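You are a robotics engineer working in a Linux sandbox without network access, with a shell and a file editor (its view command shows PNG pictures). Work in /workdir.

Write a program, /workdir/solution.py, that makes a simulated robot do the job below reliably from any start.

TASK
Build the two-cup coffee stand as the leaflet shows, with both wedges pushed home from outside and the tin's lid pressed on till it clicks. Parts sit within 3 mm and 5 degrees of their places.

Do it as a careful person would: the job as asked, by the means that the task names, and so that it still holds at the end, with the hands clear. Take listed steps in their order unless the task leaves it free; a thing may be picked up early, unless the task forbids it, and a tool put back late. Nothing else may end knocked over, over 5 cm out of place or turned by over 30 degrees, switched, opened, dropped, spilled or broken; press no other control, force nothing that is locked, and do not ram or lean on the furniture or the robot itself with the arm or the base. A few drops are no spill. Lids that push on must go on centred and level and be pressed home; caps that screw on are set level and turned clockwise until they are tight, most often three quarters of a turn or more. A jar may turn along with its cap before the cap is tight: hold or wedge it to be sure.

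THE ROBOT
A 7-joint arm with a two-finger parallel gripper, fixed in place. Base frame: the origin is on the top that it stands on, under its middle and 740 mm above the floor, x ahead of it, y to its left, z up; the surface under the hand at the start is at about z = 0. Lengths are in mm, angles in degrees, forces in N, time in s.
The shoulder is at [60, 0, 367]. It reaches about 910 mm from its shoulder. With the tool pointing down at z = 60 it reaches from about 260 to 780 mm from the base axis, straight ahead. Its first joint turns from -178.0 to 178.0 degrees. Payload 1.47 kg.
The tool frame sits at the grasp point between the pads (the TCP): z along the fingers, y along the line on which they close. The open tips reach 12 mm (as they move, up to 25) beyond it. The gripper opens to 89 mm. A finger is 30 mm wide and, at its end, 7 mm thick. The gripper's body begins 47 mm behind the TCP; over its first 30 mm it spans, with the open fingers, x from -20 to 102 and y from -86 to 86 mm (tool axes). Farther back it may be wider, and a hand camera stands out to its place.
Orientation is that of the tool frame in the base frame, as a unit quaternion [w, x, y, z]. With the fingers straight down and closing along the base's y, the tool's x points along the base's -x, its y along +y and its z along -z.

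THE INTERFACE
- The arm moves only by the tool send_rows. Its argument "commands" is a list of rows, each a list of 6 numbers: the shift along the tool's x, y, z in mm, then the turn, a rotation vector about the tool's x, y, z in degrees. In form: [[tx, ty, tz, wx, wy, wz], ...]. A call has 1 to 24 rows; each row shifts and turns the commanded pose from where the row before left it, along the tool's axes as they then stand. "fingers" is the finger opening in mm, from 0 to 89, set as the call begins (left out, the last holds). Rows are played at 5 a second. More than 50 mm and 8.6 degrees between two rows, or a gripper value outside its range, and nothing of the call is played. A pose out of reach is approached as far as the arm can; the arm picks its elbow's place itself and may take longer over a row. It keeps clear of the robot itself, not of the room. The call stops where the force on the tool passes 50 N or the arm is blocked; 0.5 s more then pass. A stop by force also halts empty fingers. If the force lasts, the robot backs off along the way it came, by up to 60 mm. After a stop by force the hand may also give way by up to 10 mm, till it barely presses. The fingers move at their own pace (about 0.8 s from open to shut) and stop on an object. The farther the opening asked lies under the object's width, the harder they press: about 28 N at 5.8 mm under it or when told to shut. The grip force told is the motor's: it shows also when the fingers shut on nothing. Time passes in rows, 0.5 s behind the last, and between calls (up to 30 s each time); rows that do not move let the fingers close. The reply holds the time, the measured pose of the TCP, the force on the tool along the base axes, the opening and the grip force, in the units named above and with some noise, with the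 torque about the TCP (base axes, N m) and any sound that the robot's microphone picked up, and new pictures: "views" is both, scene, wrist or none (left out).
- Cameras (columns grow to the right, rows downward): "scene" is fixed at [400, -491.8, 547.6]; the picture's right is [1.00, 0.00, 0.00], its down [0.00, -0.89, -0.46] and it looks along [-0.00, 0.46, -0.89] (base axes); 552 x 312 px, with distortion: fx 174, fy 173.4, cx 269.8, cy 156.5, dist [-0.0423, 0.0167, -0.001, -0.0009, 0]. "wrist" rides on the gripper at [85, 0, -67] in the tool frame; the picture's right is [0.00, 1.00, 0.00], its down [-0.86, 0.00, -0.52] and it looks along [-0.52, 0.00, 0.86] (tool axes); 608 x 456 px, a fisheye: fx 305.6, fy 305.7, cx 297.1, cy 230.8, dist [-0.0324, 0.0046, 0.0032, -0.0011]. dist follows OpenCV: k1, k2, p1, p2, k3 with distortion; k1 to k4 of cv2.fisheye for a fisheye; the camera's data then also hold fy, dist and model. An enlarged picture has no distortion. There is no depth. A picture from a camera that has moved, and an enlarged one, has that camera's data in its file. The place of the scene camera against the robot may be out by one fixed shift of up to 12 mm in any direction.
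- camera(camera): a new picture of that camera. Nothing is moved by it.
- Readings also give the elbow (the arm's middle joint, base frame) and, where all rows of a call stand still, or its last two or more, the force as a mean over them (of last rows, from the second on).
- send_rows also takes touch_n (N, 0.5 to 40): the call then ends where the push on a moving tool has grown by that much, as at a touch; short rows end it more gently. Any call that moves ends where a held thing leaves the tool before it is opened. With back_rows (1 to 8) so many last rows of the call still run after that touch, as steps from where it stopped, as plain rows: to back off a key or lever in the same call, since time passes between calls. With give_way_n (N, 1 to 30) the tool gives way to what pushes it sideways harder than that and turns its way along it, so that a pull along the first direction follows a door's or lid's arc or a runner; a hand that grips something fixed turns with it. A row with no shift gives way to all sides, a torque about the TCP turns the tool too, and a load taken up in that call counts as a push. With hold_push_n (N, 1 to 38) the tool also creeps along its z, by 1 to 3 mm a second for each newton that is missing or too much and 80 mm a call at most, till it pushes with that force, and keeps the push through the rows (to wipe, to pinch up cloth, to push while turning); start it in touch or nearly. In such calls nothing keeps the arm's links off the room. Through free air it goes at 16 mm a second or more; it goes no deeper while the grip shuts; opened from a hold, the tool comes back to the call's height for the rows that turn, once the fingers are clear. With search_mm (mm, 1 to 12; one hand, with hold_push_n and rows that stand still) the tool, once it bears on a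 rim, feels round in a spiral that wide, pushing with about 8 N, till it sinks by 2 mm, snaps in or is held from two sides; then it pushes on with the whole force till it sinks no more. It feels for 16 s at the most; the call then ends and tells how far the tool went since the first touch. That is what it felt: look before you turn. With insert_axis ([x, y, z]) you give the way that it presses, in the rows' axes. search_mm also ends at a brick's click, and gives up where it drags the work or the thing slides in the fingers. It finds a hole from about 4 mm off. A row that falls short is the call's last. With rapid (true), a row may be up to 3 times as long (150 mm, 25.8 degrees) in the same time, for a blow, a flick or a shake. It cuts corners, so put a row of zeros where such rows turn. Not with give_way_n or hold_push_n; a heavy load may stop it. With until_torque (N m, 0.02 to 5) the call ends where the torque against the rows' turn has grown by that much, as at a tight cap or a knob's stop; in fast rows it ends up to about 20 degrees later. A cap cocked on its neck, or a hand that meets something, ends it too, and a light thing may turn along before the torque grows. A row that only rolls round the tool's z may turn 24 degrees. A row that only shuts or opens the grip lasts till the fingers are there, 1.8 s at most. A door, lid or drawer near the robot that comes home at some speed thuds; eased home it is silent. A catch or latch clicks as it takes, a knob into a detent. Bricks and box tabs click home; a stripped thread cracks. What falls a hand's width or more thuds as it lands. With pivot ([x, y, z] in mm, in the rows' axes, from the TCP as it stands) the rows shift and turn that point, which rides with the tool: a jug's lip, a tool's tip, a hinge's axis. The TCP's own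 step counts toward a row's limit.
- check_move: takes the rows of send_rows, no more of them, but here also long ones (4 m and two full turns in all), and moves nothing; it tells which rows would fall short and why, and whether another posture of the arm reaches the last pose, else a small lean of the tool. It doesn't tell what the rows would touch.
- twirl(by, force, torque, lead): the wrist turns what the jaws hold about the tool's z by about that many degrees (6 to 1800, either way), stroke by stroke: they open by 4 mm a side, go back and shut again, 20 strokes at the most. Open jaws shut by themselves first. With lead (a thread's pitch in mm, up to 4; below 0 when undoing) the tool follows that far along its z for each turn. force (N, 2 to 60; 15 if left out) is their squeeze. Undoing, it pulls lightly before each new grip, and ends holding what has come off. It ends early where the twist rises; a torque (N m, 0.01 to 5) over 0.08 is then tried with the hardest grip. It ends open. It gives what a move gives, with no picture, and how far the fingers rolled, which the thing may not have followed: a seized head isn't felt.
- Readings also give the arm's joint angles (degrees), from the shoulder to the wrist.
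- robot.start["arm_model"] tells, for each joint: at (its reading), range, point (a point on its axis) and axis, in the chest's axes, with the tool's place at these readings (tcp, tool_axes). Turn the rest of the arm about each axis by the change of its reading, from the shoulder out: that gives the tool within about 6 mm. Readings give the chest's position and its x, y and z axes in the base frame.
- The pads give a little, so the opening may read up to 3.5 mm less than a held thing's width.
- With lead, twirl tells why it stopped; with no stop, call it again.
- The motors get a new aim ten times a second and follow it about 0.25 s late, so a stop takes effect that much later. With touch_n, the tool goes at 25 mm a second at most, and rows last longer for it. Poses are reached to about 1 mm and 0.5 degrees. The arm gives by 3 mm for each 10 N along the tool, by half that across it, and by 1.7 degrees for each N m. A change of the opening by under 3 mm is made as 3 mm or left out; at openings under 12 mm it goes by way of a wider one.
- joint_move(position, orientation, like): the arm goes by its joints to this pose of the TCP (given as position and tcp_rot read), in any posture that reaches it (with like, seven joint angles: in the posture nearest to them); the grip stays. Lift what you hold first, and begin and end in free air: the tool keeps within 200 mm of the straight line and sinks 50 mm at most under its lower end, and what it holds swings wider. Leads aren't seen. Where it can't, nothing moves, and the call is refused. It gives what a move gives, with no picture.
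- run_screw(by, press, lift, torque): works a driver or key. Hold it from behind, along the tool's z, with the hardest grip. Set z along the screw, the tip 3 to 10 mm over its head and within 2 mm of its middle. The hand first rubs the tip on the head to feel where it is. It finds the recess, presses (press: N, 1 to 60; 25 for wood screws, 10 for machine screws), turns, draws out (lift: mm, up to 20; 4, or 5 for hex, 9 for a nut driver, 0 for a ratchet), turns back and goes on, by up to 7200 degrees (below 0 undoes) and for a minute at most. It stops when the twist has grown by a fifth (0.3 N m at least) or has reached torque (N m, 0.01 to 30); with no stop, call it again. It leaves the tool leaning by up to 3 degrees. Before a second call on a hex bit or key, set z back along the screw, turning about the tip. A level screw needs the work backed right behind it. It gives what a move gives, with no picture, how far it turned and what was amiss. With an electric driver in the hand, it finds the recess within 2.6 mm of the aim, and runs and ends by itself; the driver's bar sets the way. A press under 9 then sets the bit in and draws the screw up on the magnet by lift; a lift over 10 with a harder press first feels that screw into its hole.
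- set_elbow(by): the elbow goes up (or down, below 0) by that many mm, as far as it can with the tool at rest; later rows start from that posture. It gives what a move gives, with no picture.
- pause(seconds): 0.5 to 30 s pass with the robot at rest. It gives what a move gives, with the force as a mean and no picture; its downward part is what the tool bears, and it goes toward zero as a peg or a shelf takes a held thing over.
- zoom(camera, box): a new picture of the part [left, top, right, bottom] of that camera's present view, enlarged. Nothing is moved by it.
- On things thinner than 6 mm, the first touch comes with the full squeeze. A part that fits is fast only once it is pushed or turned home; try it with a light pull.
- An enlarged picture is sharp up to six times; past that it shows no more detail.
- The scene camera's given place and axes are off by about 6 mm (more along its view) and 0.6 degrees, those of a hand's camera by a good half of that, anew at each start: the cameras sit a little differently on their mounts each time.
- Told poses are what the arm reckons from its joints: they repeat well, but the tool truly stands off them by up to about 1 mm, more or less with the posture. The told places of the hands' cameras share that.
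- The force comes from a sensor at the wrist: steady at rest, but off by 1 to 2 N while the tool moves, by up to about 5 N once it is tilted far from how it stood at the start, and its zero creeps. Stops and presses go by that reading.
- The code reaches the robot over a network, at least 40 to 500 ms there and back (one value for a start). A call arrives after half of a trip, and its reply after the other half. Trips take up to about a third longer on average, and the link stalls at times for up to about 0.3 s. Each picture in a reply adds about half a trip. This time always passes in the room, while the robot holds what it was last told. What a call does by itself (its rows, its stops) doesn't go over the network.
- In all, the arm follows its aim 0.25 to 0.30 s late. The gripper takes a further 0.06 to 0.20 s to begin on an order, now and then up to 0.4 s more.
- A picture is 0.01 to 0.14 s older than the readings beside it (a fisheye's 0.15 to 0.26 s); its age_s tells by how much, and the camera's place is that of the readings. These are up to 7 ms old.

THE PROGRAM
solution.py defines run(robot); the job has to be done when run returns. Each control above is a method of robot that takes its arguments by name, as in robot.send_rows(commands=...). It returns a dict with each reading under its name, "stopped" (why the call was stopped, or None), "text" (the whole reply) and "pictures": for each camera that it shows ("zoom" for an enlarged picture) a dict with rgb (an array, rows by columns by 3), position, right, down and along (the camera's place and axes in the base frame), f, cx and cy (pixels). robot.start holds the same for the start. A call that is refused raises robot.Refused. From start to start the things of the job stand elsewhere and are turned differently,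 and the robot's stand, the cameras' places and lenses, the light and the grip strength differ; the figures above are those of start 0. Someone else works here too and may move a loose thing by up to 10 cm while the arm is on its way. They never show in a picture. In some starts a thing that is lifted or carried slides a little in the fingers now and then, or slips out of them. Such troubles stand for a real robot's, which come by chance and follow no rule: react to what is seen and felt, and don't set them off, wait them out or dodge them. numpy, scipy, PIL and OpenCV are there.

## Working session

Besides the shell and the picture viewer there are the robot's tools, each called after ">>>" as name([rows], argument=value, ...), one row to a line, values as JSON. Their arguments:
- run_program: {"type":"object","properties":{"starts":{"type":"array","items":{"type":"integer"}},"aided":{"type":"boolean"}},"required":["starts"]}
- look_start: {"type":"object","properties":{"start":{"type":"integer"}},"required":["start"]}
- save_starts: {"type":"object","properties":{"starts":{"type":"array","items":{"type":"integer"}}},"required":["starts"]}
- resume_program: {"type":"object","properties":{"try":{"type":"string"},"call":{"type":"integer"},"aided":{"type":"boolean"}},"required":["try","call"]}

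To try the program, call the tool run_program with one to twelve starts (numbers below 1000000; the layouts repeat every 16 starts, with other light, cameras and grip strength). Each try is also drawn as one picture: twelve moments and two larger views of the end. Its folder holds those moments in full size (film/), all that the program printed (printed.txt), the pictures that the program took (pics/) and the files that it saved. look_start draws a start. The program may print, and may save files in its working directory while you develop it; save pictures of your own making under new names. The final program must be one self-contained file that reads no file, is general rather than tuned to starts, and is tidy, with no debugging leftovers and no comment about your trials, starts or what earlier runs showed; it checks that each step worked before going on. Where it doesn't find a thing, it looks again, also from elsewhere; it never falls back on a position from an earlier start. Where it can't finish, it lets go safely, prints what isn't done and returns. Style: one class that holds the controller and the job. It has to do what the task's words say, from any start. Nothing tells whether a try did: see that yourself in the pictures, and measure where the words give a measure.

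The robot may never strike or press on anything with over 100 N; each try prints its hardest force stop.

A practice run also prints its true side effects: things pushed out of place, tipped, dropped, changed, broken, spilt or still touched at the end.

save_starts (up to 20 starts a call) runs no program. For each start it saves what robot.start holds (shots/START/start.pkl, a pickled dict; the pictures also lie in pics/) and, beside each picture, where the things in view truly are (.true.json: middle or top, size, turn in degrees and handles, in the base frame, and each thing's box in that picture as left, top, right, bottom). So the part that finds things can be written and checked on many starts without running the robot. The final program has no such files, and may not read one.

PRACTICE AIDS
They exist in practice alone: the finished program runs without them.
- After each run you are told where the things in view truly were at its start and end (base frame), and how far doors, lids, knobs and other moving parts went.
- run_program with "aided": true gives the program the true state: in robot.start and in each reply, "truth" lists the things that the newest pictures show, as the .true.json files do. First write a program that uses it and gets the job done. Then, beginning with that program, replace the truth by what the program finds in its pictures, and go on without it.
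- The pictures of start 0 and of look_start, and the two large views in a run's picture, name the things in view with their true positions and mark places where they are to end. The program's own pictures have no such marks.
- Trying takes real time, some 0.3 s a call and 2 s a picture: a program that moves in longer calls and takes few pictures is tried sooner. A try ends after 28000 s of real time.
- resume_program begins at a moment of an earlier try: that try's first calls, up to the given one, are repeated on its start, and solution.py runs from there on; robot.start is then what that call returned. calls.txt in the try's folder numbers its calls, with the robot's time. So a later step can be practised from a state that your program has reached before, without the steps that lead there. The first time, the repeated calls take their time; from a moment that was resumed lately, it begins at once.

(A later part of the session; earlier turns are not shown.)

>>> run_program(starts=[1,4,5,6,7,8,9,10,11,12])

```text
start 1: the program ran to its end; ended at 292 s after 173 calls; force stops 0; side effects: cf wedge0 is still touched; picture: runs/029_start1/film.png
truly, at the start (base frame, mm): drip dish middle [321.0, -502.0, 8.0], turned -84.0 degrees; enamel cup middle [95.0, -457.0, 29.0], turned -95.0 degrees; stand upright middle [440.0, 195.0, 116.0], turned -90.0 degrees; locking wedge middle [150.0, -154.0, 12.0], turned -82.0 degrees; brass collar middle [113.0, -679.0, 11.0], turned -62.0 degrees; flannel coffee sock middle [433.0, -542.0, 72.0], turned -90.0 degrees; drip dish middle [324.0, -641.0, 8.0], turned -82.0 degrees; enamel cup middle [222.0, -508.0, 29.0], turned -97.0 degrees; stand upright middle [440.0, 130.0, 116.0], turned -90.0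 degrees; locking wedge middle [196.0, -317.0, 12.0], turned 74.0 degrees; brass collar middle [225.0, -610.0, 11.0], turned -79.0 degrees; flannel coffee sock middle [433.0, -628.0, 72.0], turned -90.0 degrees; name rail middle [375.0, 95.0, 36.0], turned -90.0 degrees; stand top board middle [200.0, 83.0, 7.0], turned -81.0 degrees; painted crest middle [445.0, 55.0, 42.0], turned -90.0 degrees; wooden coffee scoop middle [448.0, -17.0, 62.0], turned -90.0 degrees
truly, at the end (base frame, mm): drip dish middle [297.0, -171.0, 32.0], turned -26.0 degrees; enamel cup middle [95.0, -457.0, 29.0], turned -95.0 degrees; stand upright middle [440.0, 195.0, 116.0], turned -90.0 degrees; locking wedge middle [38.0, -546.0, 24.0], turned -173.0 degrees; brass collar middle [113.0, -679.0, 11.0], turned -62.0 degrees; flannel coffee sock middle [433.0, -542.0, 72.0], turned -90.0 degrees; drip dish middle [296.0, -261.0, 32.0], turned -56.0 degrees; enamel cup middle [222.0, -508.0, 29.0], turned -97.0 degrees; stand upright middle [440.0, 130.0, 116.0], turned -90.0 degrees; locking wedge middle [142.0, -570.0, 12.0], turned 74.0 degrees; brass collar middle [225.0, -610.0, 11.0], turned -79.0 degrees; flannel coffee sock middle [433.0, -628.0, 72.0], turned -90.0 degrees; name rail middle [375.0, 95.0, 36.0], turned -90.0 degrees; stand top board middle [200.0, 83.0, 7.0], turned -81.0 degrees; painted crest middle [445.0, 55.0, 42.0], turned -90.0 degrees; wooden coffee scoop middle [448.0, -17.0, 62.0], turned -90.0 degrees
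FAILED at 2 173 RuntimeError("a move ended early: stopped in row 1: the force on the tool changed by as much as was asked; the commanded pose now lies on the row's li

start 4: the program ran to its end; ended at 1226 s after 762 calls; force stops 0; side effects: none; picture: runs/029_start4/film.png
truly, at the start (base frame, mm): drip dish middle [292.0, -509.0, 8.0], turned -89.0 degrees; enamel cup middle [161.0, -476.0, 29.0], turned -110.0 degrees; stand upright middle [440.0, 195.0, 116.0], turned -90.0 degrees; locking wedge middle [131.0, -173.0, 12.0], turned -73.0 degrees; brass collar middle [214.0, -725.0, 11.0], turned -113.0 degrees; flannel coffee sock middle [433.0, -542.0, 72.0], turned -90.0 degrees; drip dish middle [307.0, -600.0, 8.0], turned -97.0 degrees; enamel cup middle [180.0, -594.0, 29.0], turned -81.0 degrees; stand upright middle [440.0, 130.0, 116.0], turned -90.0 degrees; locking wedge middle [183.0, -182.0, 12.0], turned 108.0 degrees; brass collar middle [312.0, -721.0, 11.0], turned -102.0 degrees; flannel coffee sock middle [433.0, -628.0, 72.0], turned -90.0 degrees; name rail middle [375.0, 95.0, 36.0], turned -90.0 degrees; stand top board middle [241.0, 97.0, 7.0], turned -86.0 degrees; painted crest middle [445.0, 55.0, 42.0], turned -90.0 degrees; wooden coffee scoop middle [448.0, -17.0, 62.0], turned -90.0 degrees
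truly, at the end (base frame, mm): drip dish middle [297.0, -170.0, 32.0], turned -94.0 degrees; enamel cup middle [287.0, -170.0, 57.0], turned -89.0 degrees; stand upright middle [337.0, -115.0, 120.0], turned -90.0 degrees; locking wedge middle [328.0, -116.0, 215.0], turned -90.0 degrees; brass collar middle [298.0, -261.0, 200.0], turned 2.0 degrees; flannel coffee sock middle [272.0, -172.0, 173.0], turned -90.0 degrees; drip dish middle [297.0, -260.0, 32.0], turned -104.0 degrees; enamel cup middle [286.0, -261.0, 57.0], turned -90.0 degrees; stand upright middle [337.0, -315.0, 120.0], turned -90.0 degrees; locking wedge middle [328.0, -314.0, 215.0], turned 90.0 degrees; brass collar middle [298.0, -172.0, 200.0], turned 18.0 degrees; flannel coffee sock middle [271.0, -261.0, 173.0], turned -90.0 degrees; name rail middle [353.0, -215.0, 164.0], turned -90.0 degrees; stand top board middle [313.0, -215.0, 195.0], turned -90.0 degrees; painted crest middle [352.0, -216.0, 220.0], turned -90.0 degrees; wooden coffee scoop middle [357.0, -376.0, 66.0], turned -90.0 degrees

start 5: the program ran to its end; ended at 398 s after 271 calls; force stops 0; side effects: none; picture: runs/029_start5/film.png
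truly, at the start (base frame, mm): drip dish middle [314.0, -381.0, 8.0], turned -102.0 degrees; enamel cup middle [172.0, -382.0, 29.0], turned -75.0 degrees; stand upright middle [440.0, 295.0, 116.0], turned -90.0 degrees; locking wedge middle [181.0, -31.0, 12.0], turned -86.0 degrees; brass collar middle [229.0, -626.0, 11.0], turned -103.0 degrees; flannel coffee sock middle [433.0, -442.0, 72.0], turned -90.0 degrees; drip dish middle [279.0, -478.0, 8.0], turned -88.0 degrees; enamel cup middle [129.0, -475.0, 29.0], turned -102.0 degrees; stand upright middle [440.0, 230.0, 116.0], turned -90.0 degrees; locking wedge middle [219.0, -174.0, 12.0], turned 89.0 degrees; brass collar middle [330.0, -613.0, 11.0], turned -111.0 degrees; flannel coffee sock middle [433.0, -528.0, 72.0], turned -90.0 degrees; name rail middle [375.0, 195.0, 36.0], turned -90.0 degrees; stand top board middle [217.0, 198.0, 7.0], turned -115.0 degrees; painted crest middle [445.0, 155.0, 42.0], turned -90.0 degrees; wooden coffee scoop middle [448.0, 83.0, 62.0], turned -90.0 degrees
truly, at the end (base frame, mm): drip dish middle [297.0, -70.0, 32.0], turned -71.0 degrees; enamel cup middle [180.0, -437.0, 23.0], turned 0.0 degrees; stand upright middle [440.0, 295.0, 116.0], turned -90.0 degrees; locking wedge middle [241.0, -510.0, 12.0], turned -88.0 degrees; brass collar middle [229.0, -626.0, 11.0], turned -103.0 degrees; flannel coffee sock middle [433.0, -442.0, 72.0], turned -90.0 degrees; drip dish middle [298.0, -159.0, 32.0], turned -58.0 degrees; enamel cup middle [127.0, -479.0, 29.0], turned -106.0 degrees; stand upright middle [440.0, 230.0, 116.0], turned -90.0 degrees; locking wedge middle [286.0, -411.0, 12.0], turned 58.0 degrees; brass collar middle [330.0,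 -613.0, 11.0], turned -111.0 degrees; flannel coffee sock middle [433.0, -528.0, 72.0], turned -90.0 degrees; name rail middle [375.0, 195.0, 36.0], turned -90.0 degrees; stand top board middle [217.0, 198.0, 7.0], turned -115.0 degrees; painted crest middle [445.0, 155.0, 42.0], turned -90.0 degrees; wooden coffee scoop middle [448.0, 83.0, 62.0], turned -90.0 degrees
trouble 113 the dish slipped out of the fingers
trouble 210 the cup slipped out of the fingers
trouble 217 the hand has no room to take the cup
trouble 225 the hand has no room to take the cup
trouble 233 the hand has no room to take the cup
trouble 241 the hand has no room to take the cup
trouble 249 the hand has no room to take the cup
trouble 257 the hand has no room to take the cup
trouble 265 the hand has no room to take the cup
FAILED at 3 271 RuntimeError('the cup is not in its place')

start 6: the program ran to its end; ended at 1473 s after 1150 calls; force stops 0; side effects: none; picture: runs/029_start6/film.png
truly, at the start (base frame, mm): drip dish middle [288.0, -476.0, 8.0], turned -95.0 degrees; enamel cup middle [179.0, -472.0, 29.0], turned -117.0 degrees; stand upright middle [440.0, 195.0, 116.0], turned -90.0 degrees; locking wedge middle [212.0, -118.0, 12.0], turned -92.0 degrees; brass collar middle [221.0, -719.0, 11.0], turned -117.0 degrees; flannel coffee sock middle [433.0, -542.0, 72.0], turned -90.0 degrees; drip dish middle [266.0, -607.0, 8.0], turned -76.0 degrees; enamel cup middle [163.0, -602.0, 29.0], turned -73.0 degrees; stand upright middle [440.0, 130.0, 116.0], turned -90.0 degrees; locking wedge middle [136.0, -248.0, 12.0], turned 98.0 degrees; brass collar middle [311.0, -712.0, 11.0], turned -81.0 degrees; flannel coffee sock middle [433.0, -628.0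, 72.0], turned -90.0 degrees; name rail middle [375.0, 95.0, 36.0], turned -90.0 degrees; stand top board middle [217.0, 67.0, 7.0], turned -84.0 degrees; painted crest middle [445.0, 55.0, 42.0], turned -90.0 degrees; wooden coffee scoop middle [448.0, -17.0, 62.0], turned -90.0 degrees
truly, at the end (base frame, mm): stand upright middle [337.0, -115.0, 120.0], turned -90.0 degrees; locking wedge middle [328.0, -116.0, 215.0], turned -90.0 degrees; brass collar middle [298.0, -261.0, 200.0], turned -90.0 degrees; flannel coffee sock middle [270.0, -171.0, 173.0], turned -90.0 degrees; drip dish middle [297.0, -260.0, 32.0], turned -76.0 degrees; enamel cup middle [286.0, -261.0, 57.0], turned -94.0 degrees; stand upright middle [337.0, -315.0, 120.0], turned -90.0 degrees; locking wedge middle [328.0, -314.0, 215.0], turned 90.0 degrees; brass collar middle [298.0, -172.0, 200.0], turned -47.0 degrees; flannel coffee sock middle [270.0, -261.0, 173.0], turned -90.0 degrees; name rail middle [353.0, -215.0, 164.0], turned -90.0 degrees; stand top board middle [313.0, -216.0, 195.0], turned -90.0 degrees; painted crest middle [352.0, -216.0, 220.0], turned -90.0 degrees; wooden coffee scoop middle [357.0, -376.0, 66.0], turned -90.0 degrees; small coffee tin middle [291.0, -377.0, 51.0], turned -61.0 degrees; coffee tin lid middle [291.0, -377.0, 90.0], turned 3.0 degrees
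trouble 346 the scoop does not go in
trouble 410 the scoop does not go in
trouble 563 the upright does not go in
trouble 627 the upright does not go in
trouble 691 the upright does not go in
trouble 755 the upright does not go in

start 7: the program ran to its end; ended at 610 s after 450 calls; force stops 1, the hardest at 62 N; side effects: cf top is still touched; picture: runs/029_start7/film.png
truly, at the start (base frame, mm): drip dish middle [317.0, -505.0, 8.0], turned -87.0 degrees; enamel cup middle [171.0, -470.0, 29.0], turned -78.0 degrees; stand upright middle [440.0, 195.0, 116.0], turned -90.0 degrees; locking wedge middle [158.0, -212.0, 12.0], turned -89.0 degrees; brass collar middle [226.0, -627.0, 11.0], turned -115.0 degrees; flannel coffee sock middle [433.0, -542.0, 72.0], turned -90.0 degrees; drip dish middle [322.0, -629.0, 8.0], turned -82.0 degrees; enamel cup middle [122.0, -613.0, 29.0], turned -84.0 degrees; stand upright middle [440.0, 130.0, 116.0], turned -90.0 degrees; locking wedge middle [188.0, -171.0, 12.0], turned 90.0 degrees; brass collar middle [309.0, -738.0, 11.0], turned -63.0 degrees; flannel coffee sock middle [433.0, -628.0, 72.0], turned -90.0 degrees; name rail middle [375.0, 95.0, 36.0], turned -90.0 degrees; stand top board middle [220.0, 80.0, 7.0], turned -107.0 degrees; painted crest middle [445.0, 55.0, 42.0], turned -90.0 degrees; wooden coffee scoop middle [448.0, -17.0, 62.0], turned -90.0 degrees
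truly, at the end (base frame, mm): drip dish middle [296.0, -170.0, 32.0], turned -84.0 degrees; enamel cup middle [285.0, -170.0, 57.0], turned -87.0 degrees; stand upright middle [337.0, -115.0, 120.0], turned -90.0 degrees; locking wedge middle [111.0, -526.0, 12.0], turned -29.0 degrees; brass collar middle [226.0, -627.0, 11.0], turned -115.0 degrees; flannel coffee sock middle [433.0, -542.0, 72.0], turned -90.0 degrees; drip dish middle [297.0, -260.0, 32.0], turned -33.0 degrees; enamel cup middle [285.0, -260.0, 57.0], turned -90.0 degrees; stand upright middle [337.0, -315.0, 120.0], turned -90.0 degrees; locking wedge middle [310.0, -521.0, 12.0], turned 0.0 degrees; brass collar middle [309.0, -738.0, 11.0], turned -63.0 degrees; flannel coffee sock middle [433.0, -628.0, 72.0], turned -90.0 degrees; name rail middle [353.0, -215.0, 164.0], turned -90.0 degrees; stand top board middle [230.0, 82.0, 46.0], turned -99.0 degrees; painted crest middle [445.0, 55.0, 42.0], turned -90.0 degrees; wooden coffee scoop middle [357.0, -377.0, 66.0], turned -90.0 degrees
trouble 111 the dish slipped out of the fingers
trouble 449 a move ended early: stopped in row 5: the force on the tool passed its
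  r = _umath_linalg.det(a, signature=signature)
FAILED at 11 450 LinAlgError('SVD did not converge')

start 8: the program ran to its end; ended at 1081 s after 773 calls; force stops 0; side effects: none; picture: runs/029_start8/film.png
truly, at the start (base frame, mm): drip dish middle [291.0, -500.0, 8.0], turned -86.0 degrees; enamel cup middle [141.0, -500.0, 29.0], turned -102.0 degrees; stand upright middle [440.0, 195.0, 116.0], turned -90.0 degrees; locking wedge middle [189.0, -60.0, 12.0], turned -67.0 degrees; brass collar middle [203.0, -713.0, 11.0], turned -114.0 degrees; flannel coffee sock middle [433.0, -542.0, 72.0], turned -90.0 degrees; drip dish middle [317.0, -592.0, 8.0], turned -86.0 degrees; enamel cup middle [127.0, -603.0, 29.0], turned -98.0 degrees; stand upright middle [440.0, 130.0, 116.0], turned -90.0 degrees; locking wedge middle [192.0, -181.0, 12.0], turned 76.0 degrees; brass collar middle [323.0, -685.0, 11.0], turned -112.0 degrees; flannel coffee sock middle [433.0, -628.0, 72.0], turned -90.0 degrees; name rail middle [375.0, 95.0, 36.0], turned -90.0 degrees; stand top board middle [255.0, 139.0, 7.0], turned -100.0 degrees; painted crest middle [445.0, 55.0, 42.0], turned -90.0 degrees; wooden coffee scoop middle [448.0, -17.0, 62.0], turned -90.0 degrees
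truly, at the end (base frame, mm): drip dish middle [298.0, -170.0, 32.0], turned -54.0 degrees; enamel cup middle [286.0, -170.0, 57.0], turned -89.0 degrees; stand upright middle [337.0, -115.0, 120.0], turned -90.0 degrees; locking wedge middle [328.0, -116.0, 215.0], turned -90.0 degrees; brass collar middle [297.0, -261.0, 200.0], turned -60.0 degrees; flannel coffee sock middle [272.0, -172.0, 173.0], turned -90.0 degrees; drip dish middle [297.0, -260.0, 32.0], turned -87.0 degrees; enamel cup middle [287.0, -260.0, 57.0], turned -90.0 degrees; stand upright middle [337.0, -315.0, 120.0], turned -89.0 degrees; locking wedge middle [328.0, -315.0, 215.0], turned 91.0 degrees; brass collar middle [298.0, -171.0, 200.0], turned -60.0 degrees; flannel coffee sock middle [270.0, -262.0, 173.0], turned -90.0 degrees; stand top board middle [313.0, -215.0, 195.0], turned -90.0 degrees; painted crest middle [351.0, -216.0, 220.0], turned -90.0 degrees; wooden coffee scoop middle [362.0, -376.0, 66.0], turned -90.0 degrees; small coffee tin middle [291.0, -377.0, 51.0], turned -38.0 degrees

start 9: the program ran to its end; ended at 210 s after 146 calls; force stops 0; side effects: none; picture: runs/029_start9/film.png
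truly, at the start (base frame, mm): drip dish middle [327.0, -492.0, 8.0], turned -86.0 degrees; enamel cup middle [109.0, -482.0, 29.0], turned -58.0 degrees; stand upright middle [440.0, 195.0, 116.0], turned -90.0 degrees; locking wedge middle [197.0, -127.0, 12.0], turned -120.0 degrees; brass collar middle [214.0, -732.0, 11.0], turned -74.0 degrees; flannel coffee sock middle [433.0, -542.0, 72.0], turned -90.0 degrees; drip dish middle [302.0, -595.0, 8.0], turned -59.0 degrees; enamel cup middle [161.0, -575.0, 29.0], turned -85.0 degrees; stand upright middle [440.0, 130.0, 116.0], turned -90.0 degrees; locking wedge middle [188.0, -285.0, 12.0], turned 89.0 degrees; brass collar middle [321.0, -719.0, 11.0], turned -97.0 degrees; flannel coffee sock middle [433.0, -628.0, 72.0], turned -90.0 degrees; name rail middle [375.0, 95.0, 36.0], turned -90.0 degrees; stand top board middle [220.0, 111.0, 7.0], turned -72.0 degrees; painted crest middle [445.0, 55.0, 42.0], turned -90.0 degrees; wooden coffee scoop middle [448.0, -17.0, 62.0], turned -90.0 degrees
truly, at the end (base frame, mm): drip dish middle [401.0, -540.0, 8.0], turned -86.0 degrees; enamel cup middle [109.0, -482.0, 29.0], turned -58.0 degrees; locking wedge middle [197.0, -127.0, 12.0], turned -120.0 degrees; brass collar middle [214.0, -732.0, 11.0], turned -74.0 degrees; flannel coffee sock middle [433.0, -542.0, 72.0], turned -90.0 degrees; drip dish middle [302.0, -595.0, 8.0], turned -59.0 degrees; enamel cup middle [161.0, -575.0, 29.0], turned -85.0 degrees; locking wedge middle [188.0, -285.0, 12.0], turned 89.0 degrees; brass collar middle [321.0, -719.0, 11.0], turned -97.0 degrees; flannel coffee sock middle [433.0, -628.0, 72.0], turned -90.0 degrees; name rail middle [375.0, 95.0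, 36.0], turned -90.0 degrees; stand top board middle [220.0, 111.0, 7.0], turned -72.0 degrees; small coffee tin middle [155.0, -383.0, 31.0], turned -110.0 degrees; coffee tin lid middle [135.0, -273.0, 14.0], turned -95.0 degrees; coffee stand base middle [315.0, -250.0, 14.0], turned -90.0 degrees
trouble 92 the hand has no room to take the dish
trouble 98 the hand has no room to take the dish
trouble 104 the hand has no room to take the dish
trouble 112 the hand has no room to take the dish
trouble 118 the hand has no room to take the dish
trouble 124 the hand has no room to take the dish
trouble 132 the hand has no room to take the dish
trouble 140 the hand has no room to take the dish
FAILED at 0 146 RuntimeError('the dish is not in its place')

start 10: the program ran to its end; ended at 918 s after 663 calls; force stops 0; side effects: cf crest is still touched; picture: runs/029_start10/film.png
truly, at the start (base frame, mm): drip dish middle [293.0, -472.0, 8.0], turned -100.0 degrees; enamel cup middle [169.0, -500.0, 29.0], turned -80.0 degrees; stand upright middle [440.0, 195.0, 116.0], turned -90.0 degrees; locking wedge middle [132.0, -154.0, 12.0], turned -68.0 degrees; brass collar middle [184.0, -715.0, 11.0], turned -68.0 degrees; flannel coffee sock middle [433.0, -542.0, 72.0], turned -90.0 degrees; drip dish middle [286.0, -611.0, 8.0], turned -87.0 degrees; enamel cup middle [126.0, -614.0, 29.0], turned -60.0 degrees; stand upright middle [440.0, 130.0, 116.0], turned -90.0 degrees; locking wedge middle [203.0, -187.0, 12.0], turned 73.0 degrees; brass collar middle [353.0, -721.0, 11.0], turned -104.0 degrees; flannel coffee sock middle [433.0, -628.0, 72.0], turned -90.0 degrees; name rail middle [375.0, 95.0, 36.0], turned -90.0 degrees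; stand top board middle [250.0, 107.0, 7.0], turned -79.0 degrees; painted crest middle [445.0, 55.0, 42.0], turned -90.0 degrees; wooden coffee scoop middle [448.0, -17.0, 62.0], turned -90.0 degrees
truly, at the end (base frame, mm): drip dish middle [298.0, -170.0, 32.0], turned -71.0 degrees; enamel cup middle [286.0, -170.0, 57.0], turned -90.0 degrees; stand upright middle [337.0, -115.0, 120.0], turned -90.0 degrees; locking wedge middle [328.0, -116.0, 215.0], turned -90.0 degrees; brass collar middle [184.0, -715.0, 11.0], turned -68.0 degrees; flannel coffee sock middle [433.0, -542.0, 72.0], turned -90.0 degrees; enamel cup middle [288.0, -262.0, 57.0], turned -82.0 degrees; stand upright middle [337.0, -315.0, 120.0], turned -90.0 degrees; locking wedge middle [328.0, -314.0, 215.0], turned 90.0 degrees; brass collar middle [353.0, -721.0, 11.0], turned -104.0 degrees; flannel coffee sock middle [433.0, -628.0, 72.0], turned -90.0 degrees; name rail middle [353.0, -215.0, 164.0], turned -90.0 degrees; stand top board middle [313.0, -215.0, 195.0], turned -90.0 degrees; painted crest middle [348.0, -211.0, 288.0], turned -89.0 degrees; wooden coffee scoop middle [359.0, -373.0, 66.0], turned -90.0 degrees; small coffee tin middle [291.0, -377.0, 51.0], turned -82.0 degrees
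trouble 387 a move ended early: out of reach
trouble 607 the crest slipped out of the fingers
trouble 626 a move ended early: stopped in row 1: the force on the tool changed by
trouble 632 a move ended early: stopped in row 2: the force on the tool changed by
trouble 638 a move ended early: stopped in row 1: the force on the tool changed by
trouble 644 a move ended early: stopped in row 1: the force on the tool changed by
trouble 650 a move ended early: stopped in row 1: the force on the tool changed by
trouble 656 a move ended early: stopped in row 1: the force on the tool changed by
trouble 662 a move ended early: stopped in row 1: the force on the tool changed by
FAILED at 14 663 RuntimeError('the crest is not in its place')

start 11: the program ran to its end; ended at 1082 s after 739 calls; force stops 0; side effects: none; picture: runs/029_start11/film.png
truly, at the start (base frame, mm): drip dish middle [299.0, -488.0, 8.0], turned -70.0 degrees; enamel cup middle [168.0, -510.0, 29.0], turned -67.0 degrees; stand upright middle [440.0, 195.0, 116.0], turned -90.0 degrees; locking wedge middle [143.0, -185.0, 12.0], turned -66.0 degrees; brass collar middle [161.0, -698.0, 11.0], turned -104.0 degrees; flannel coffee sock middle [433.0, -542.0, 72.0], turned -90.0 degrees; drip dish middle [279.0, -605.0, 8.0], turned -84.0 degrees; enamel cup middle [173.0, -605.0, 29.0], turned -110.0 degrees; stand upright middle [440.0, 130.0, 116.0], turned -90.0 degrees; locking wedge middle [205.0, -206.0, 12.0], turned 88.0 degrees; brass collar middle [311.0, -707.0, 11.0], turned -97.0 degrees; flannel coffee sock middle [433.0, -628.0, 72.0], turned -90.0 degrees; name rail middle [375.0, 95.0, 36.0], turned -90.0 degrees; stand top board middle [247.0, 101.0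, 7.0], turned -83.0 degrees; painted crest middle [445.0, 55.0, 42.0], turned -90.0 degrees; wooden coffee scoop middle [448.0, -17.0, 62.0], turned -90.0 degrees
truly, at the end (base frame, mm): drip dish middle [297.0, -170.0, 32.0], turned -41.0 degrees; enamel cup middle [285.0, -170.0, 57.0], turned -90.0 degrees; stand upright middle [337.0, -115.0, 120.0], turned -90.0 degrees; locking wedge middle [328.0, -314.0, 215.0], turned 90.0 degrees; brass collar middle [298.0, -260.0, 200.0], turned -45.0 degrees; flannel coffee sock middle [271.0, -171.0, 173.0], turned -90.0 degrees; drip dish middle [297.0, -260.0, 32.0], turned -87.0 degrees; enamel cup middle [285.0, -261.0, 57.0], turned -90.0 degrees; stand upright middle [337.0, -315.0, 120.0], turned -90.0 degrees; locking wedge middle [328.0, -116.0, 215.0], turned -90.0 degrees; brass collar middle [298.0, -171.0, 200.0], turned 23.0 degrees; flannel coffee sock middle [271.0, -261.0, 173.0], turned -90.0 degrees; stand top board middle [313.0, -215.0, 195.0], turned -90.0 degrees; painted crest middle [351.0, -215.0, 220.0], turned -90.0 degrees; wooden coffee scoop middle [359.0, -373.0, 66.0], turned -90.0 degrees; small coffee tin middle [290.0, -376.0, 51.0], turned -57.0 degrees

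start 12: the program ran to its end; ended at 1227 s after 819 calls; force stops 0; side effects: none; picture: runs/029_start12/film.png
truly, at the start (base frame, mm): drip dish middle [322.0, -479.0, 8.0], turned -87.0 degrees; enamel cup middle [193.0, -511.0, 29.0], turned -76.0 degrees; stand upright middle [440.0, 195.0, 116.0], turned -90.0 degrees; locking wedge middle [117.0, -148.0, 12.0], turned -112.0 degrees; brass collar middle [104.0, -691.0, 11.0], turned -70.0 degrees; flannel coffee sock middle [434.0, -542.0, 72.0], turned -90.0 degrees; drip dish middle [295.0, -574.0, 8.0], turned -100.0 degrees; enamel cup middle [148.0, -596.0, 29.0], turned -89.0 degrees; stand upright middle [440.0, 130.0, 116.0], turned -90.0 degrees; locking wedge middle [183.0, -200.0, 12.0], turned 107.0 degrees; brass collar middle [251.0, -705.0, 11.0], turned -112.0 degrees; flannel coffee sock middle [434.0, -628.0, 72.0], turned -90.0 degrees; name rail middle [375.0, 95.0, 36.0], turned -90.0 degrees; stand top board middle [219.0, 123.0, 7.0], turned -108.0 degrees; painted crest middle [445.0, 55.0, 42.0], turned -90.0 degrees; wooden coffee scoop middle [448.0, -17.0, 62.0], turned -90.0 degrees
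truly, at the end (base frame, mm): drip dish middle [298.0, -170.0, 32.0], turned -60.0 degrees; enamel cup middle [291.0, -170.0, 57.0], turned -97.0 degrees; stand upright middle [442.0, -108.0, 44.0], turned -83.0 degrees; locking wedge middle [298.0, -508.0, 12.0], turned -113.0 degrees; brass collar middle [104.0, -691.0, 11.0], turned -70.0 degrees; flannel coffee sock middle [434.0, -542.0, 72.0], turned -90.0 degrees; drip dish middle [296.0, -260.0, 32.0], turned -75.0 degrees; enamel cup middle [284.0, -262.0, 57.0], turned -90.0 degrees; stand upright middle [233.0, -315.0, 43.0], turned -90.0 degrees; locking wedge middle [78.0, -430.0, 12.0], turned 107.0 degrees; brass collar middle [251.0, -705.0, 11.0], turned -112.0 degrees; flannel coffee sock middle [434.0, -628.0, 72.0], turned -90.0 degrees; name rail middle [375.0, 95.0, 36.0], turned -90.0 degrees; stand top board middle [219.0, 123.0, 7.0], turned -108.0 degrees; painted crest middle [445.0, 55.0, 42.0], turned -90.0 degrees; wooden coffee scoop middle [358.0, -376.0, 66.0], turned -90.0 degrees
trouble 146 the dish does not go in
trouble 178 the dish slipped out of the fingers
trouble 196 the dish slipped out of the fingers
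trouble 277 the dish does not go in
trouble 341 the dish does not go in
trouble 639 the upright does not go in
trouble 703 the upright does not go in
trouble 812 the upright is nowhere to be seen
FAILED at 9 819 RuntimeError('the upright is nowhere to be seen')
```

```bash
cd /workdir && ls && wc -l src/*.py && cat mk.sh && cat src/a_geometry.py
```

```text
__pycache__
basic.py
ed.py
eng.py
ikk.py
kin.py
log.sh
m1.py
m2.py
m3.py
m4.py
mk.sh
off2.py
offline.py
pics
runs
sheet.py
shots
solution.py
src
start0
tmp
tools.py
  336 src/a_geometry.py
  127 src/b2_colour.py
   87 src/b_vision.py
  391 src/c_class.py
  341 src/d_job.py
   90 src/dev.py
   56 src/dev_aided.py
   21 src/dev_collect.py
   45 src/dev_run.py
   19 src/dev_x1.py
   19 src/dev_x2.py
    4 src/z_run.py
 1536 total
#!/bin/bash
# usage: mk.sh 'RESUME=None;STOP=99;...' [files]
cd /workdir/src
{ cat a_geometry.py b_vision.py b2_colour.py c_class.py d_job.py; echo; echo "RESUME=None;STOP=99;VERBOSE=0;SAVE=1;LAYOUT=0;EXTRA=[]"; echo "$1"
python - "$1" <<'P'
import sys,pickle,numpy as np
RESUME=None; exec(sys.argv[1])
if RESUME:
    print('STATE =',open(f'/workdir/runs/{RESUME[0]}/state{RESUME[1]}.pkl','rb').read())
    w=pickle.load(open('/workdir/shots/0/start.pkl','rb'))['pictures']['wrist']
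    print('LENS =',{k:np.array(v).tolist() for k,v in w.items() if k!='rgb'})
P
cat dev.py ${2:-dev_run.py}; } > ../solution.py
python -m py_compile ../solution.py
"""Builds the two-cup coffee stand.

Every part is found by its colour, then measured by fitting its edges to enlarged pictures of the wrist camera,
which is first calibrated on the stand's base. A part is measured again in the hand, felt into its seat, and
checked in a last picture. Lengths are in mm, angles in degrees; poses are 4 x 4 matrices in the base frame.
"""
from functools import lru_cache
from types import SimpleNamespace as Record

import cv2
import numpy as np
from numpy.linalg import inv, norm
from scipy.ndimage import gaussian_filter1d
from scipy.optimize import minimize
from scipy.spatial import ConvexHull
from scipy.spatial.transform import Rotation


# ---------------------------------------------------------------- poses

def pose(x=0, y=0, z=0, yaw=0, pitch=0, roll=0):
    T = np.eye(4)
    T[:3, :3] = Rotation.from_euler("ZYX", [yaw, pitch, roll], degrees=True).as_matrix()
    T[:3, 3] = x, y, z
    return T


def twist(six):
    """The pose made of a shift and a rotation vector."""
    T = np.eye(4)
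    T[:3, :3] = Rotation.from_rotvec(six[3:], degrees=True).as_matrix()
    T[:3, 3] = six[:3]
    return T


def untwist(T):
    return np.r_[T[:3, 3], Rotation.from_matrix(T[:3, :3]).as_rotvec(degrees=True)]


def apply(T, points):
    return np.asarray(points, float) @ T[:3, :3].T + T[:3, 3]


def shifted(T, by):
    T = T.copy()
    T[:3, 3] += by
    return T


def raised(T, by):
    return shifted(T, [0, 0, by])


def between(A, B, share):
    return A @ twist(share * untwist(inv(A) @ B))


def yaw_of(T):
    return np.degrees(np.arctan2(T[1, 0], T[0, 0]))


def tilt_of(T):
    return np.degrees(np.arccos(np.clip(T[2, 2], -1, 1)))


def wrap(angle):
    return (angle + 180) % 360 - 180


def unit(vectors):
    return vectors / (norm(vectors, axis=-1, keepdims=True) + 1e-12)


def pointing_down(yaw, lean=0):
    """The tool's attitude: camera towards yaw + 180, wrist leaning towards the camera's side."""
    return pose(yaw=yaw, pitch=-lean) @ np.diag([-1., 1., -1., 1.])


def rows_along(start, goal, pace):
    """The rows of send_rows for a straight move."""
    step = untwist(inv(start) @ goal)
    count = int(max(1, np.ceil(norm(step[:3]) / pace), np.ceil(norm(step[3:]) / 8)))
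    stops = [between(start, goal, i / count) for i in range(count + 1)]
    return [untwist(inv(a) @ b).tolist() for a, b in zip(stops, stops[1:])]


# ---------------------------------------------------------------- shapes

def ring(radius, z, x=0, y=0, sides=48):
    angles = np.arange(sides) * 2 * np.pi / sides
    return np.c_[x + radius * np.cos(angles), y + radius * np.sin(angles), np.full(sides, z)]


def lathe(*profile, sides=48):
    return np.vstack([ring(radius, z, sides=sides) for radius, z in profile])


def rect(x0, x1, y0, y1, z, chamfer=0):
    c = chamfer
    corners = [(x0 + c, y0), (x1 - c, y0), (x1, y0 + c), (x1, y1 - c), (x1 - c, y1), (x0 + c, y1), (x0, y1 - c),
               (x0, y0 + c)]
    return np.array([(x, y, z) for x, y in corners[::1 if chamfer else 2]], float)


def box(x0, x1, y0, y1, z0, z1, chamfer=0):
    return np.vstack([rect(x0, x1, y0, y1, z0, chamfer), rect(x0, x1, y0, y1, z1, chamfer)])


def prism(profile, half_width):
    return np.array([(x, side * half_width, z) for x, z in profile for side in (-1, 1)], float)


def depth_outside(points, planes):
    return (points @ planes[:, :3].T + planes[:, 3]).max(axis=1)


def solid(pieces, rims=(), step=1.5):
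    """A shape of convex pieces and rims of holes, with points along its edges and the faces that meet there."""
    edges, planes = [], []
    for owner, corners in enumerate(pieces):
        hull = ConvexHull(corners)
        planes.append(np.unique(hull.equations.round(4), axis=0))
        normals = hull.equations[:, :3]
        for face, (triangle, neighbours) in enumerate(zip(hull.simplices, hull.neighbors)):
            for opposite, other in enumerate(neighbours):
                if other > face and normals[face] @ normals[other] < 0.9999:
                    a, b = corners[np.delete(triangle, opposite)]
                    edges.append([*a, *b, *normals[face], *normals[other], owner])
    for rim in rims:
        up = unit(np.cross(rim[0] - rim.mean(0), rim[1] - rim.mean(0)))
        edges += [[*a, *b, *up, *unit(np.cross(up, b - a)), -1] for a, b in zip(rim, np.roll(rim, -1, 0))]
    edges = np.array(edges)
    counts = np.maximum(1, np.round(norm(edges[:, 3:6] - edges[:, :3], axis=1) / step)).astype(int)
    share = np.concatenate([(np.arange(n) + 0.5) / n for n in counts])[:, None]
    edges = np.repeat(edges, counts, axis=0)
    points = edges[:, :3] * (1 - share) + edges[:, 3:6] * share
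    keep = np.ones(len(points), bool)
    for owner, piece in enumerate(planes):
        keep &= np.isin(edges[:, 12], (owner, -1)) | (depth_outside(points, piece) > 0.2)
    edges, corners = edges[keep], np.vstack(pieces)
    middle = (corners.min(0) + corners.max(0)) / 2
    return Record(points=points[keep], along=unit(edges[:, 3:6] - edges[:, :3]), face=edges[:, 6:9],
                  other_face=edges[:, 9:12], rim=edges[:, 12] < 0, planes=planes, pieces=pieces, corners=corners,
                  middle=middle, radius=norm(corners - middle, axis=1).max())


def hidden(points, eye, planes, margin):
    """Which points the convex piece, grown by margin, hides from the eye."""
    slope = (eye - points) @ planes[:, :3].T
    cut = (margin - points @ planes[:, :3].T - planes[:, 3]) / np.where(np.abs(slope) < 1e-9, 1e-9, slope)
    return np.where(slope < 0, cut, 0).max(1).clip(min=0) < np.where(slope >= 0, cut, 1).min(1).clip(max=1)


def gap(shape_a, A, shape_b, B, enough):
    """About how far two shapes are apart, up to enough."""
    least = enough
    if norm(apply(A, shape_a.middle) - apply(B, shape_b.middle)) > shape_a.radius + shape_b.radius + enough:
        return least
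    for one, other, T in ((shape_a, shape_b, inv(B) @ A), (shape_b, shape_a, inv(A) @ B)):
        points = apply(T, one.points[::1 + len(one.points) // 700])
        for corners, planes in zip(other.pieces, other.planes):
            near = points[((points > corners.min(0) - least) & (points < corners.max(0) + least)).all(1)]
            if len(near):
                least = min(least, depth_outside(near, planes).min())
    return least


def tip_reach(opening):
    """How far the finger tips stand beyond the TCP."""
    return 55 * np.sqrt(1 - (0.645 - (89 - opening) / 110) ** 2) - 29.6


@lru_cache(None)
def hand_shape(opening, with_camera=True):
    tip, y = tip_reach(opening), opening / 2
    linkage = [(y + 2, tip - 42), (y + 16, tip - 42), (y + 43, tip - 72), (y + 43, tip - 86), (30, -95), (20, -55)]
    finger = [box(-15, 15, y, y + 7, tip - 42, tip), box(-9, 9, y + 7, y + 12.5, tip - 45, tip - 10),
              prism(linkage, 13)[:, [1, 0, 2]]]
    pieces = finger + [piece * [1, -1, 1] for piece in finger]
    pieces.append(np.vstack([rect(-23, 23, -51, 51, -49), rect(-36, 36, -54, 54, -150), rect(-38, 38, -38, 38, -170)]))
    if with_camera:
        pieces += [prism([(36, -135), (36, -115), (72, -78), (92, -62), (104, -72), (112, -95), (90, -108)], 16),
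                   box(-62, -33, -22, 22, -128, -84), lathe((46, -170), (46, -295), sides=12)]
    return solid(pieces, step=5)


# The parts' own axes are those they have on the stand: x to its back, z up.
def base_shape():
    rims = [ring(36.5, 0, -18, y) for y in (-10, 80)] + [rect(4.4, 39.6, y - 9.6, y + 9.6, 0) for y in (-65, 135)]
    return solid([box(-67.5, 67.5, -165, 165, -25, 0, 8)], rims + [ring(28.2, 0, -24, -126), ring(5.8, 0, 40, -126, 24)])


def board_shape():
    rims = [ring(26.5, 14, -15.5, y) for y in (-45, 45)] + [rect(1, 30, y - 9.6, y + 9.6, 14) for y in (-100, 100)]
    return solid([box(-57.5, 57.5, -130, 130, 0, 14, 7)], rims + [rect(35, 42, -20.5, 20.5, 14)])


def upright_shape():
    pieces = [box(-17, 17, -9, 9, -16, 0), prism([(-29, 0), (-29, 23), (-17, 51.5), (29, 51.5), (29, 0)], 9),
              box(-17, 29, -9, 9, 51.5, 107), prism([(-17, 107), (-29, 137), (-29, 161.5), (11.5, 161.5), (11.5, 107)], 9),
              box(11.5, 20.6, -9, 9, 107, 133.4), box(20.6, 29, -9, 9, 107, 161.5),
              np.vstack([box(-23, 5, -9, 9, 161.5, 199), rect(-20.5, 2.5, -6.5, 6.5, 203)])]
    hole = np.array([(-14.6, 9, 174.3), (-14.6, 9, 189.3), (-3.6, 9, 189.3), (-3.6, 9, 174.3)])
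    return solid(pieces, [hole, hole[::-1] * [1, -1, 1]])


def crest_shape():
    arc = [(45 * np.cos(a), 7.4 + 39.7 * np.sin(a)) for a in np.linspace(0, np.pi, 15)]
    return solid([prism([(-45, 0), (45, 0)] + arc, 3)[:, [1, 0, 2]], box(-3, 3, -20, 20, -12, 0)])


def cup_shape():
    handle = [apply(pose(-27 - 19 * np.sin(a), 0, 33 + 17 * np.cos(a), pitch=90 - np.degrees(a)), ring(2.9, 0, sides=12))
              for a in np.linspace(0.1, np.pi - 0.1, 13)]
    return solid([lathe((27.5, 0), (28, 58)), np.vstack(handle)], [ring(24.9, 58)])


def sock_shape():
    handle = np.vstack([ring(r, x, 9, 0, 16) for r, x in ((4, -40), (6, -43), (6, -77), (4, -80))])[:, [2, 1, 0]]
    return solid([lathe((27, 0), (27, 3), (24, 4.5)), handle], [ring(19.4, 4.5)])


SHAPES = {
    "base": base_shape(),
    "dish": solid([lathe((34, 0), (35, 15))], [ring(31.9, 15)]),
    "cup": cup_shape(),
    "tin": solid([lathe((27, 0), (27, 62))], [ring(23.9, 62)]),
    "scoop": solid([lathe((5, 0), (5, 81), sides=24),
                    lathe((17, -4.9), (15, 5.1), (7.9, 11.2), sides=32)[:, [2, 1, 0]] + [0, 0, 97.6]]),
    "lid": solid([lathe((28, 6), (28, 10.2)), lathe((8, 10.2), (10.1, 26.2), (3, 28), sides=24),
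                  lathe((23, 0), (23.5, 6))]),
    "upright": upright_shape(),
    "rail": solid([box(-4, 4, -126, 126, 20, 48), box(-4, 4, -90.5, 90.5, 0, 20), box(-4, 4, 109.5, 126, 0, 20),
                   box(-4, 4, -126, -109.5, 0, 20)]),
    "board": board_shape(),
    "wedge": solid([box(-15.8, -0.2, -6.8, 6.8, 0.2, 23.8),
                    np.vstack([prism([(-1, 0), (-1, 12.8), (29.1, 0), (29.1, 9.6)], 5.1), prism([(36.2, 0), (36.2, 7.1)], 3)])],
                   step=1),
    "crest": crest_shape(),
    "collar": solid([lathe((30, 12), (30, 21)), lathe((24.7, 0), (26, 12))], [ring(22.9, 21)]),
    "sock": sock_shape(),
    "parts rack": solid([box(-20, 100, -140, 140, -12, 10)], step=5),
    "sock rack": solid([box(-34, 34, -100, 100, -12, 0), box(-34, 34, -100, -84, -110, -12),
                        box(-34, 34, 84, 100, -110, -12)], step=5),
    "robot": solid([box(-142, 152, -142, 232, 62, 112), box(-110, 110, -100, 190, 0, 62),
                    lathe((70, 112), (70, 430), sides=16) + [60, 0, 0]], step=8),
}
ROUND = ("dish", "tin", "lid", "collar")
TURNS = {**dict.fromkeys(ROUND, (0,)), **dict.fromkeys(("cup", "sock"), (0, 4, -4, 8, -8)), "wedge": (0, 8, -8, 16, -16)}
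BASE_TOP = 27.8
SHOULDER = np.array([60., 0., 367.])

# The points of the table over which the camera looks for things.
SCAN = [(270, y) for y in (150, -100, -350, -600)]

# The racks and what they hold, seen from the rack.
RACKS = {
    "full parts rack": [("parts rack", pose()), ("rail", pose()), ("scoop", pose(70, -112, -7)),
                        ("crest", pose(70, -40, 12.5)), ("upright", pose(65, 35, 10.5)), ("upright", pose(65, 100, 10.5))],
    "full sock rack": [("sock rack", pose()), ("sock", pose(y=-43)), ("sock", pose(y=43))],
}
SHAPES.update({rack: solid([apply(T, piece) for kind, T in held for piece in SHAPES[kind].pieces])
               for rack, held in RACKS.items()})

# Each part's kind and its place, seen from the middle of the base's top, in the leaflet's order.
STEPS = [
    ("dish", pose(-18, 80, -3.3)), ("dish", pose(-18, -10, -3.3)),
    ("cup", pose(-18, 80, -0.2)), ("cup", pose(-18, -10, -0.2)),
    ("tin", pose(-24, -126, -8)),
    ("scoop", pose(40, -126, -18)), ("lid", pose(-24, -126, 48)),
    ("upright", pose(22, -65, 0)), ("upright", pose(22, 135, 0)),
    ("rail", pose(38, 35, 113.5)),
    ("board", pose(-2.5, 35, 161.5)),
    ("wedge", pose(12.9, 144, 175.5, -90)), ("wedge", pose(12.9, -74, 175.5, 90)),
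    ("crest", pose(36, 35, 175.5)),
    ("collar", pose(-18, 80, 163.5)), ("collar", pose(-18, -10, 163.5)),
    ("sock", pose(-18, 80, 184.5)), ("sock", pose(-18, -10, 184.5)),
]

# How a kind goes in: from what height over its seat, below what height nothing can catch it any more,
# the height of its leading end in its own axes, and the push that sends it home.
FITS = {
    "dish": Record(depth=3.5, inside=1.8, lead=0, push=4),
    "cup": Record(depth=12, inside=5, lead=0, push=4),
    "tin": Record(depth=8, inside=5, lead=0, push=8),
    "scoop": Record(depth=18, inside=14, lead=0, push=6),
    "lid": Record(depth=6, inside=4.5, lead=0, push=38),
    "upright": Record(depth=16, inside=12, lead=-16, push=20),
    "rail": Record(depth=48, inside=22, lead=10, push=15),
    "board": Record(depth=42, inside=30, lead=0, push=15),
    "crest": Record(depth=12, inside=8, lead=-12, push=15),
    "collar": Record(depth=12, inside=7, lead=0, push=15),
    "sock": Record(depth=92, inside=10, lead=0, push=4),
}
SEARCH = [(0, 0), (0, 0)] + [spot[:2] for radius, sides in ((0.8, 6), (1.6, 10)) for spot in ring(radius, 0, sides=sides)]


def grips_for(kind):
    """The ways to hold a kind, best first. Those that are not final serve only to fetch it to a better spot."""
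    def ways(tips, width, opening, yaws, leans=(0,), cost=0, final=True):
        return [Record(T=pose(*tips) @ pointing_down(yaw, lean) @ pose(z=-tip_reach(width - 2)), width=width,
                       opening=opening, lean=lean, final=final,
                       cost=cost + abs(lean) / 3 + (0 if kind in ROUND else 4 * rank))
                for rank, yaw in enumerate(yaws) for lean in leans]

    around = range(0, 360, 15)
    steep = (20, -20, 30, -30, 40, -40, 50, -50)
    if kind == "dish":
        grips = ways((0, 0, 7), 70, 84, around) + ways((0, 0, 8), 70, 84, around, (-15, 15, -25, 25), 30, False)
    elif kind == "cup":
        grips = ways((0, 0, 30), 56, 72, (0, 180), (0, 15, -15, 30, -30))
    elif kind == "tin":
        grips = ways((0, 0, 32), 54, 72, around, (0, 15, -15, 30, -30))
    elif kind == "scoop":
        grips = ways((3.1, 0, 84), 16, 32, (90, -90))
    elif kind == "lid":
        grips = ways((0, 0, 12), 20, 36, around) + ways((0, 0, 18), 20, 36, around, (20, -20, 30, -30), 30, False)
    elif kind == "upright":
        grips = ways((-9, 0, 170), 18, 36, (180, 0))
    elif kind == "rail":
        grips = ways((0, 30, 28), 8, 26, (-90,)) + ways((0, -30, 28), 8, 26, (90,))
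    elif kind == "board":
        grips = (ways((-15.5, 0, 2), 46, 60, (180, 0)) + ways((-21.5, 0, 9.5), 41, 60, (180,), (25,), 30, False)
                 + ways((-9.5, 0, 9.5), 41, 60, (0,), (25,), 34, False))
    elif kind == "wedge":
        grips = (ways((-8, 0, 14.5), 16, 30, (90, -90)) + ways((-8, 0, 15), 14, 30, (0, 180), (0,) + steep, 30, False)
                 + ways((-8, 0, 18), 16, 30, (90, -90), steep[:4], 36, False)
                 + ways((16, 0, 12), 10, 26, (180,), (30, 40), 45, False)
                 + ways((16, 0, 14), 10, 26, (0,), (-40, -52), 45, False))
    elif kind == "crest":
        grips = ways((0, 0, 22), 6, 24, (90, -90))
    elif kind == "collar":
        grips = ways((0, 0, 13), 60, 76, around) + ways((0, 0, 12), 60, 76, around, (-15, 15, -25, 25, -32, 32), 30, False)
    else:
        grips = ways((-58, 0, 0), 12, 30, (180, 0), (0, -15, 15, -25, 25))
    return sorted(grips, key=lambda grip: grip.cost)
```

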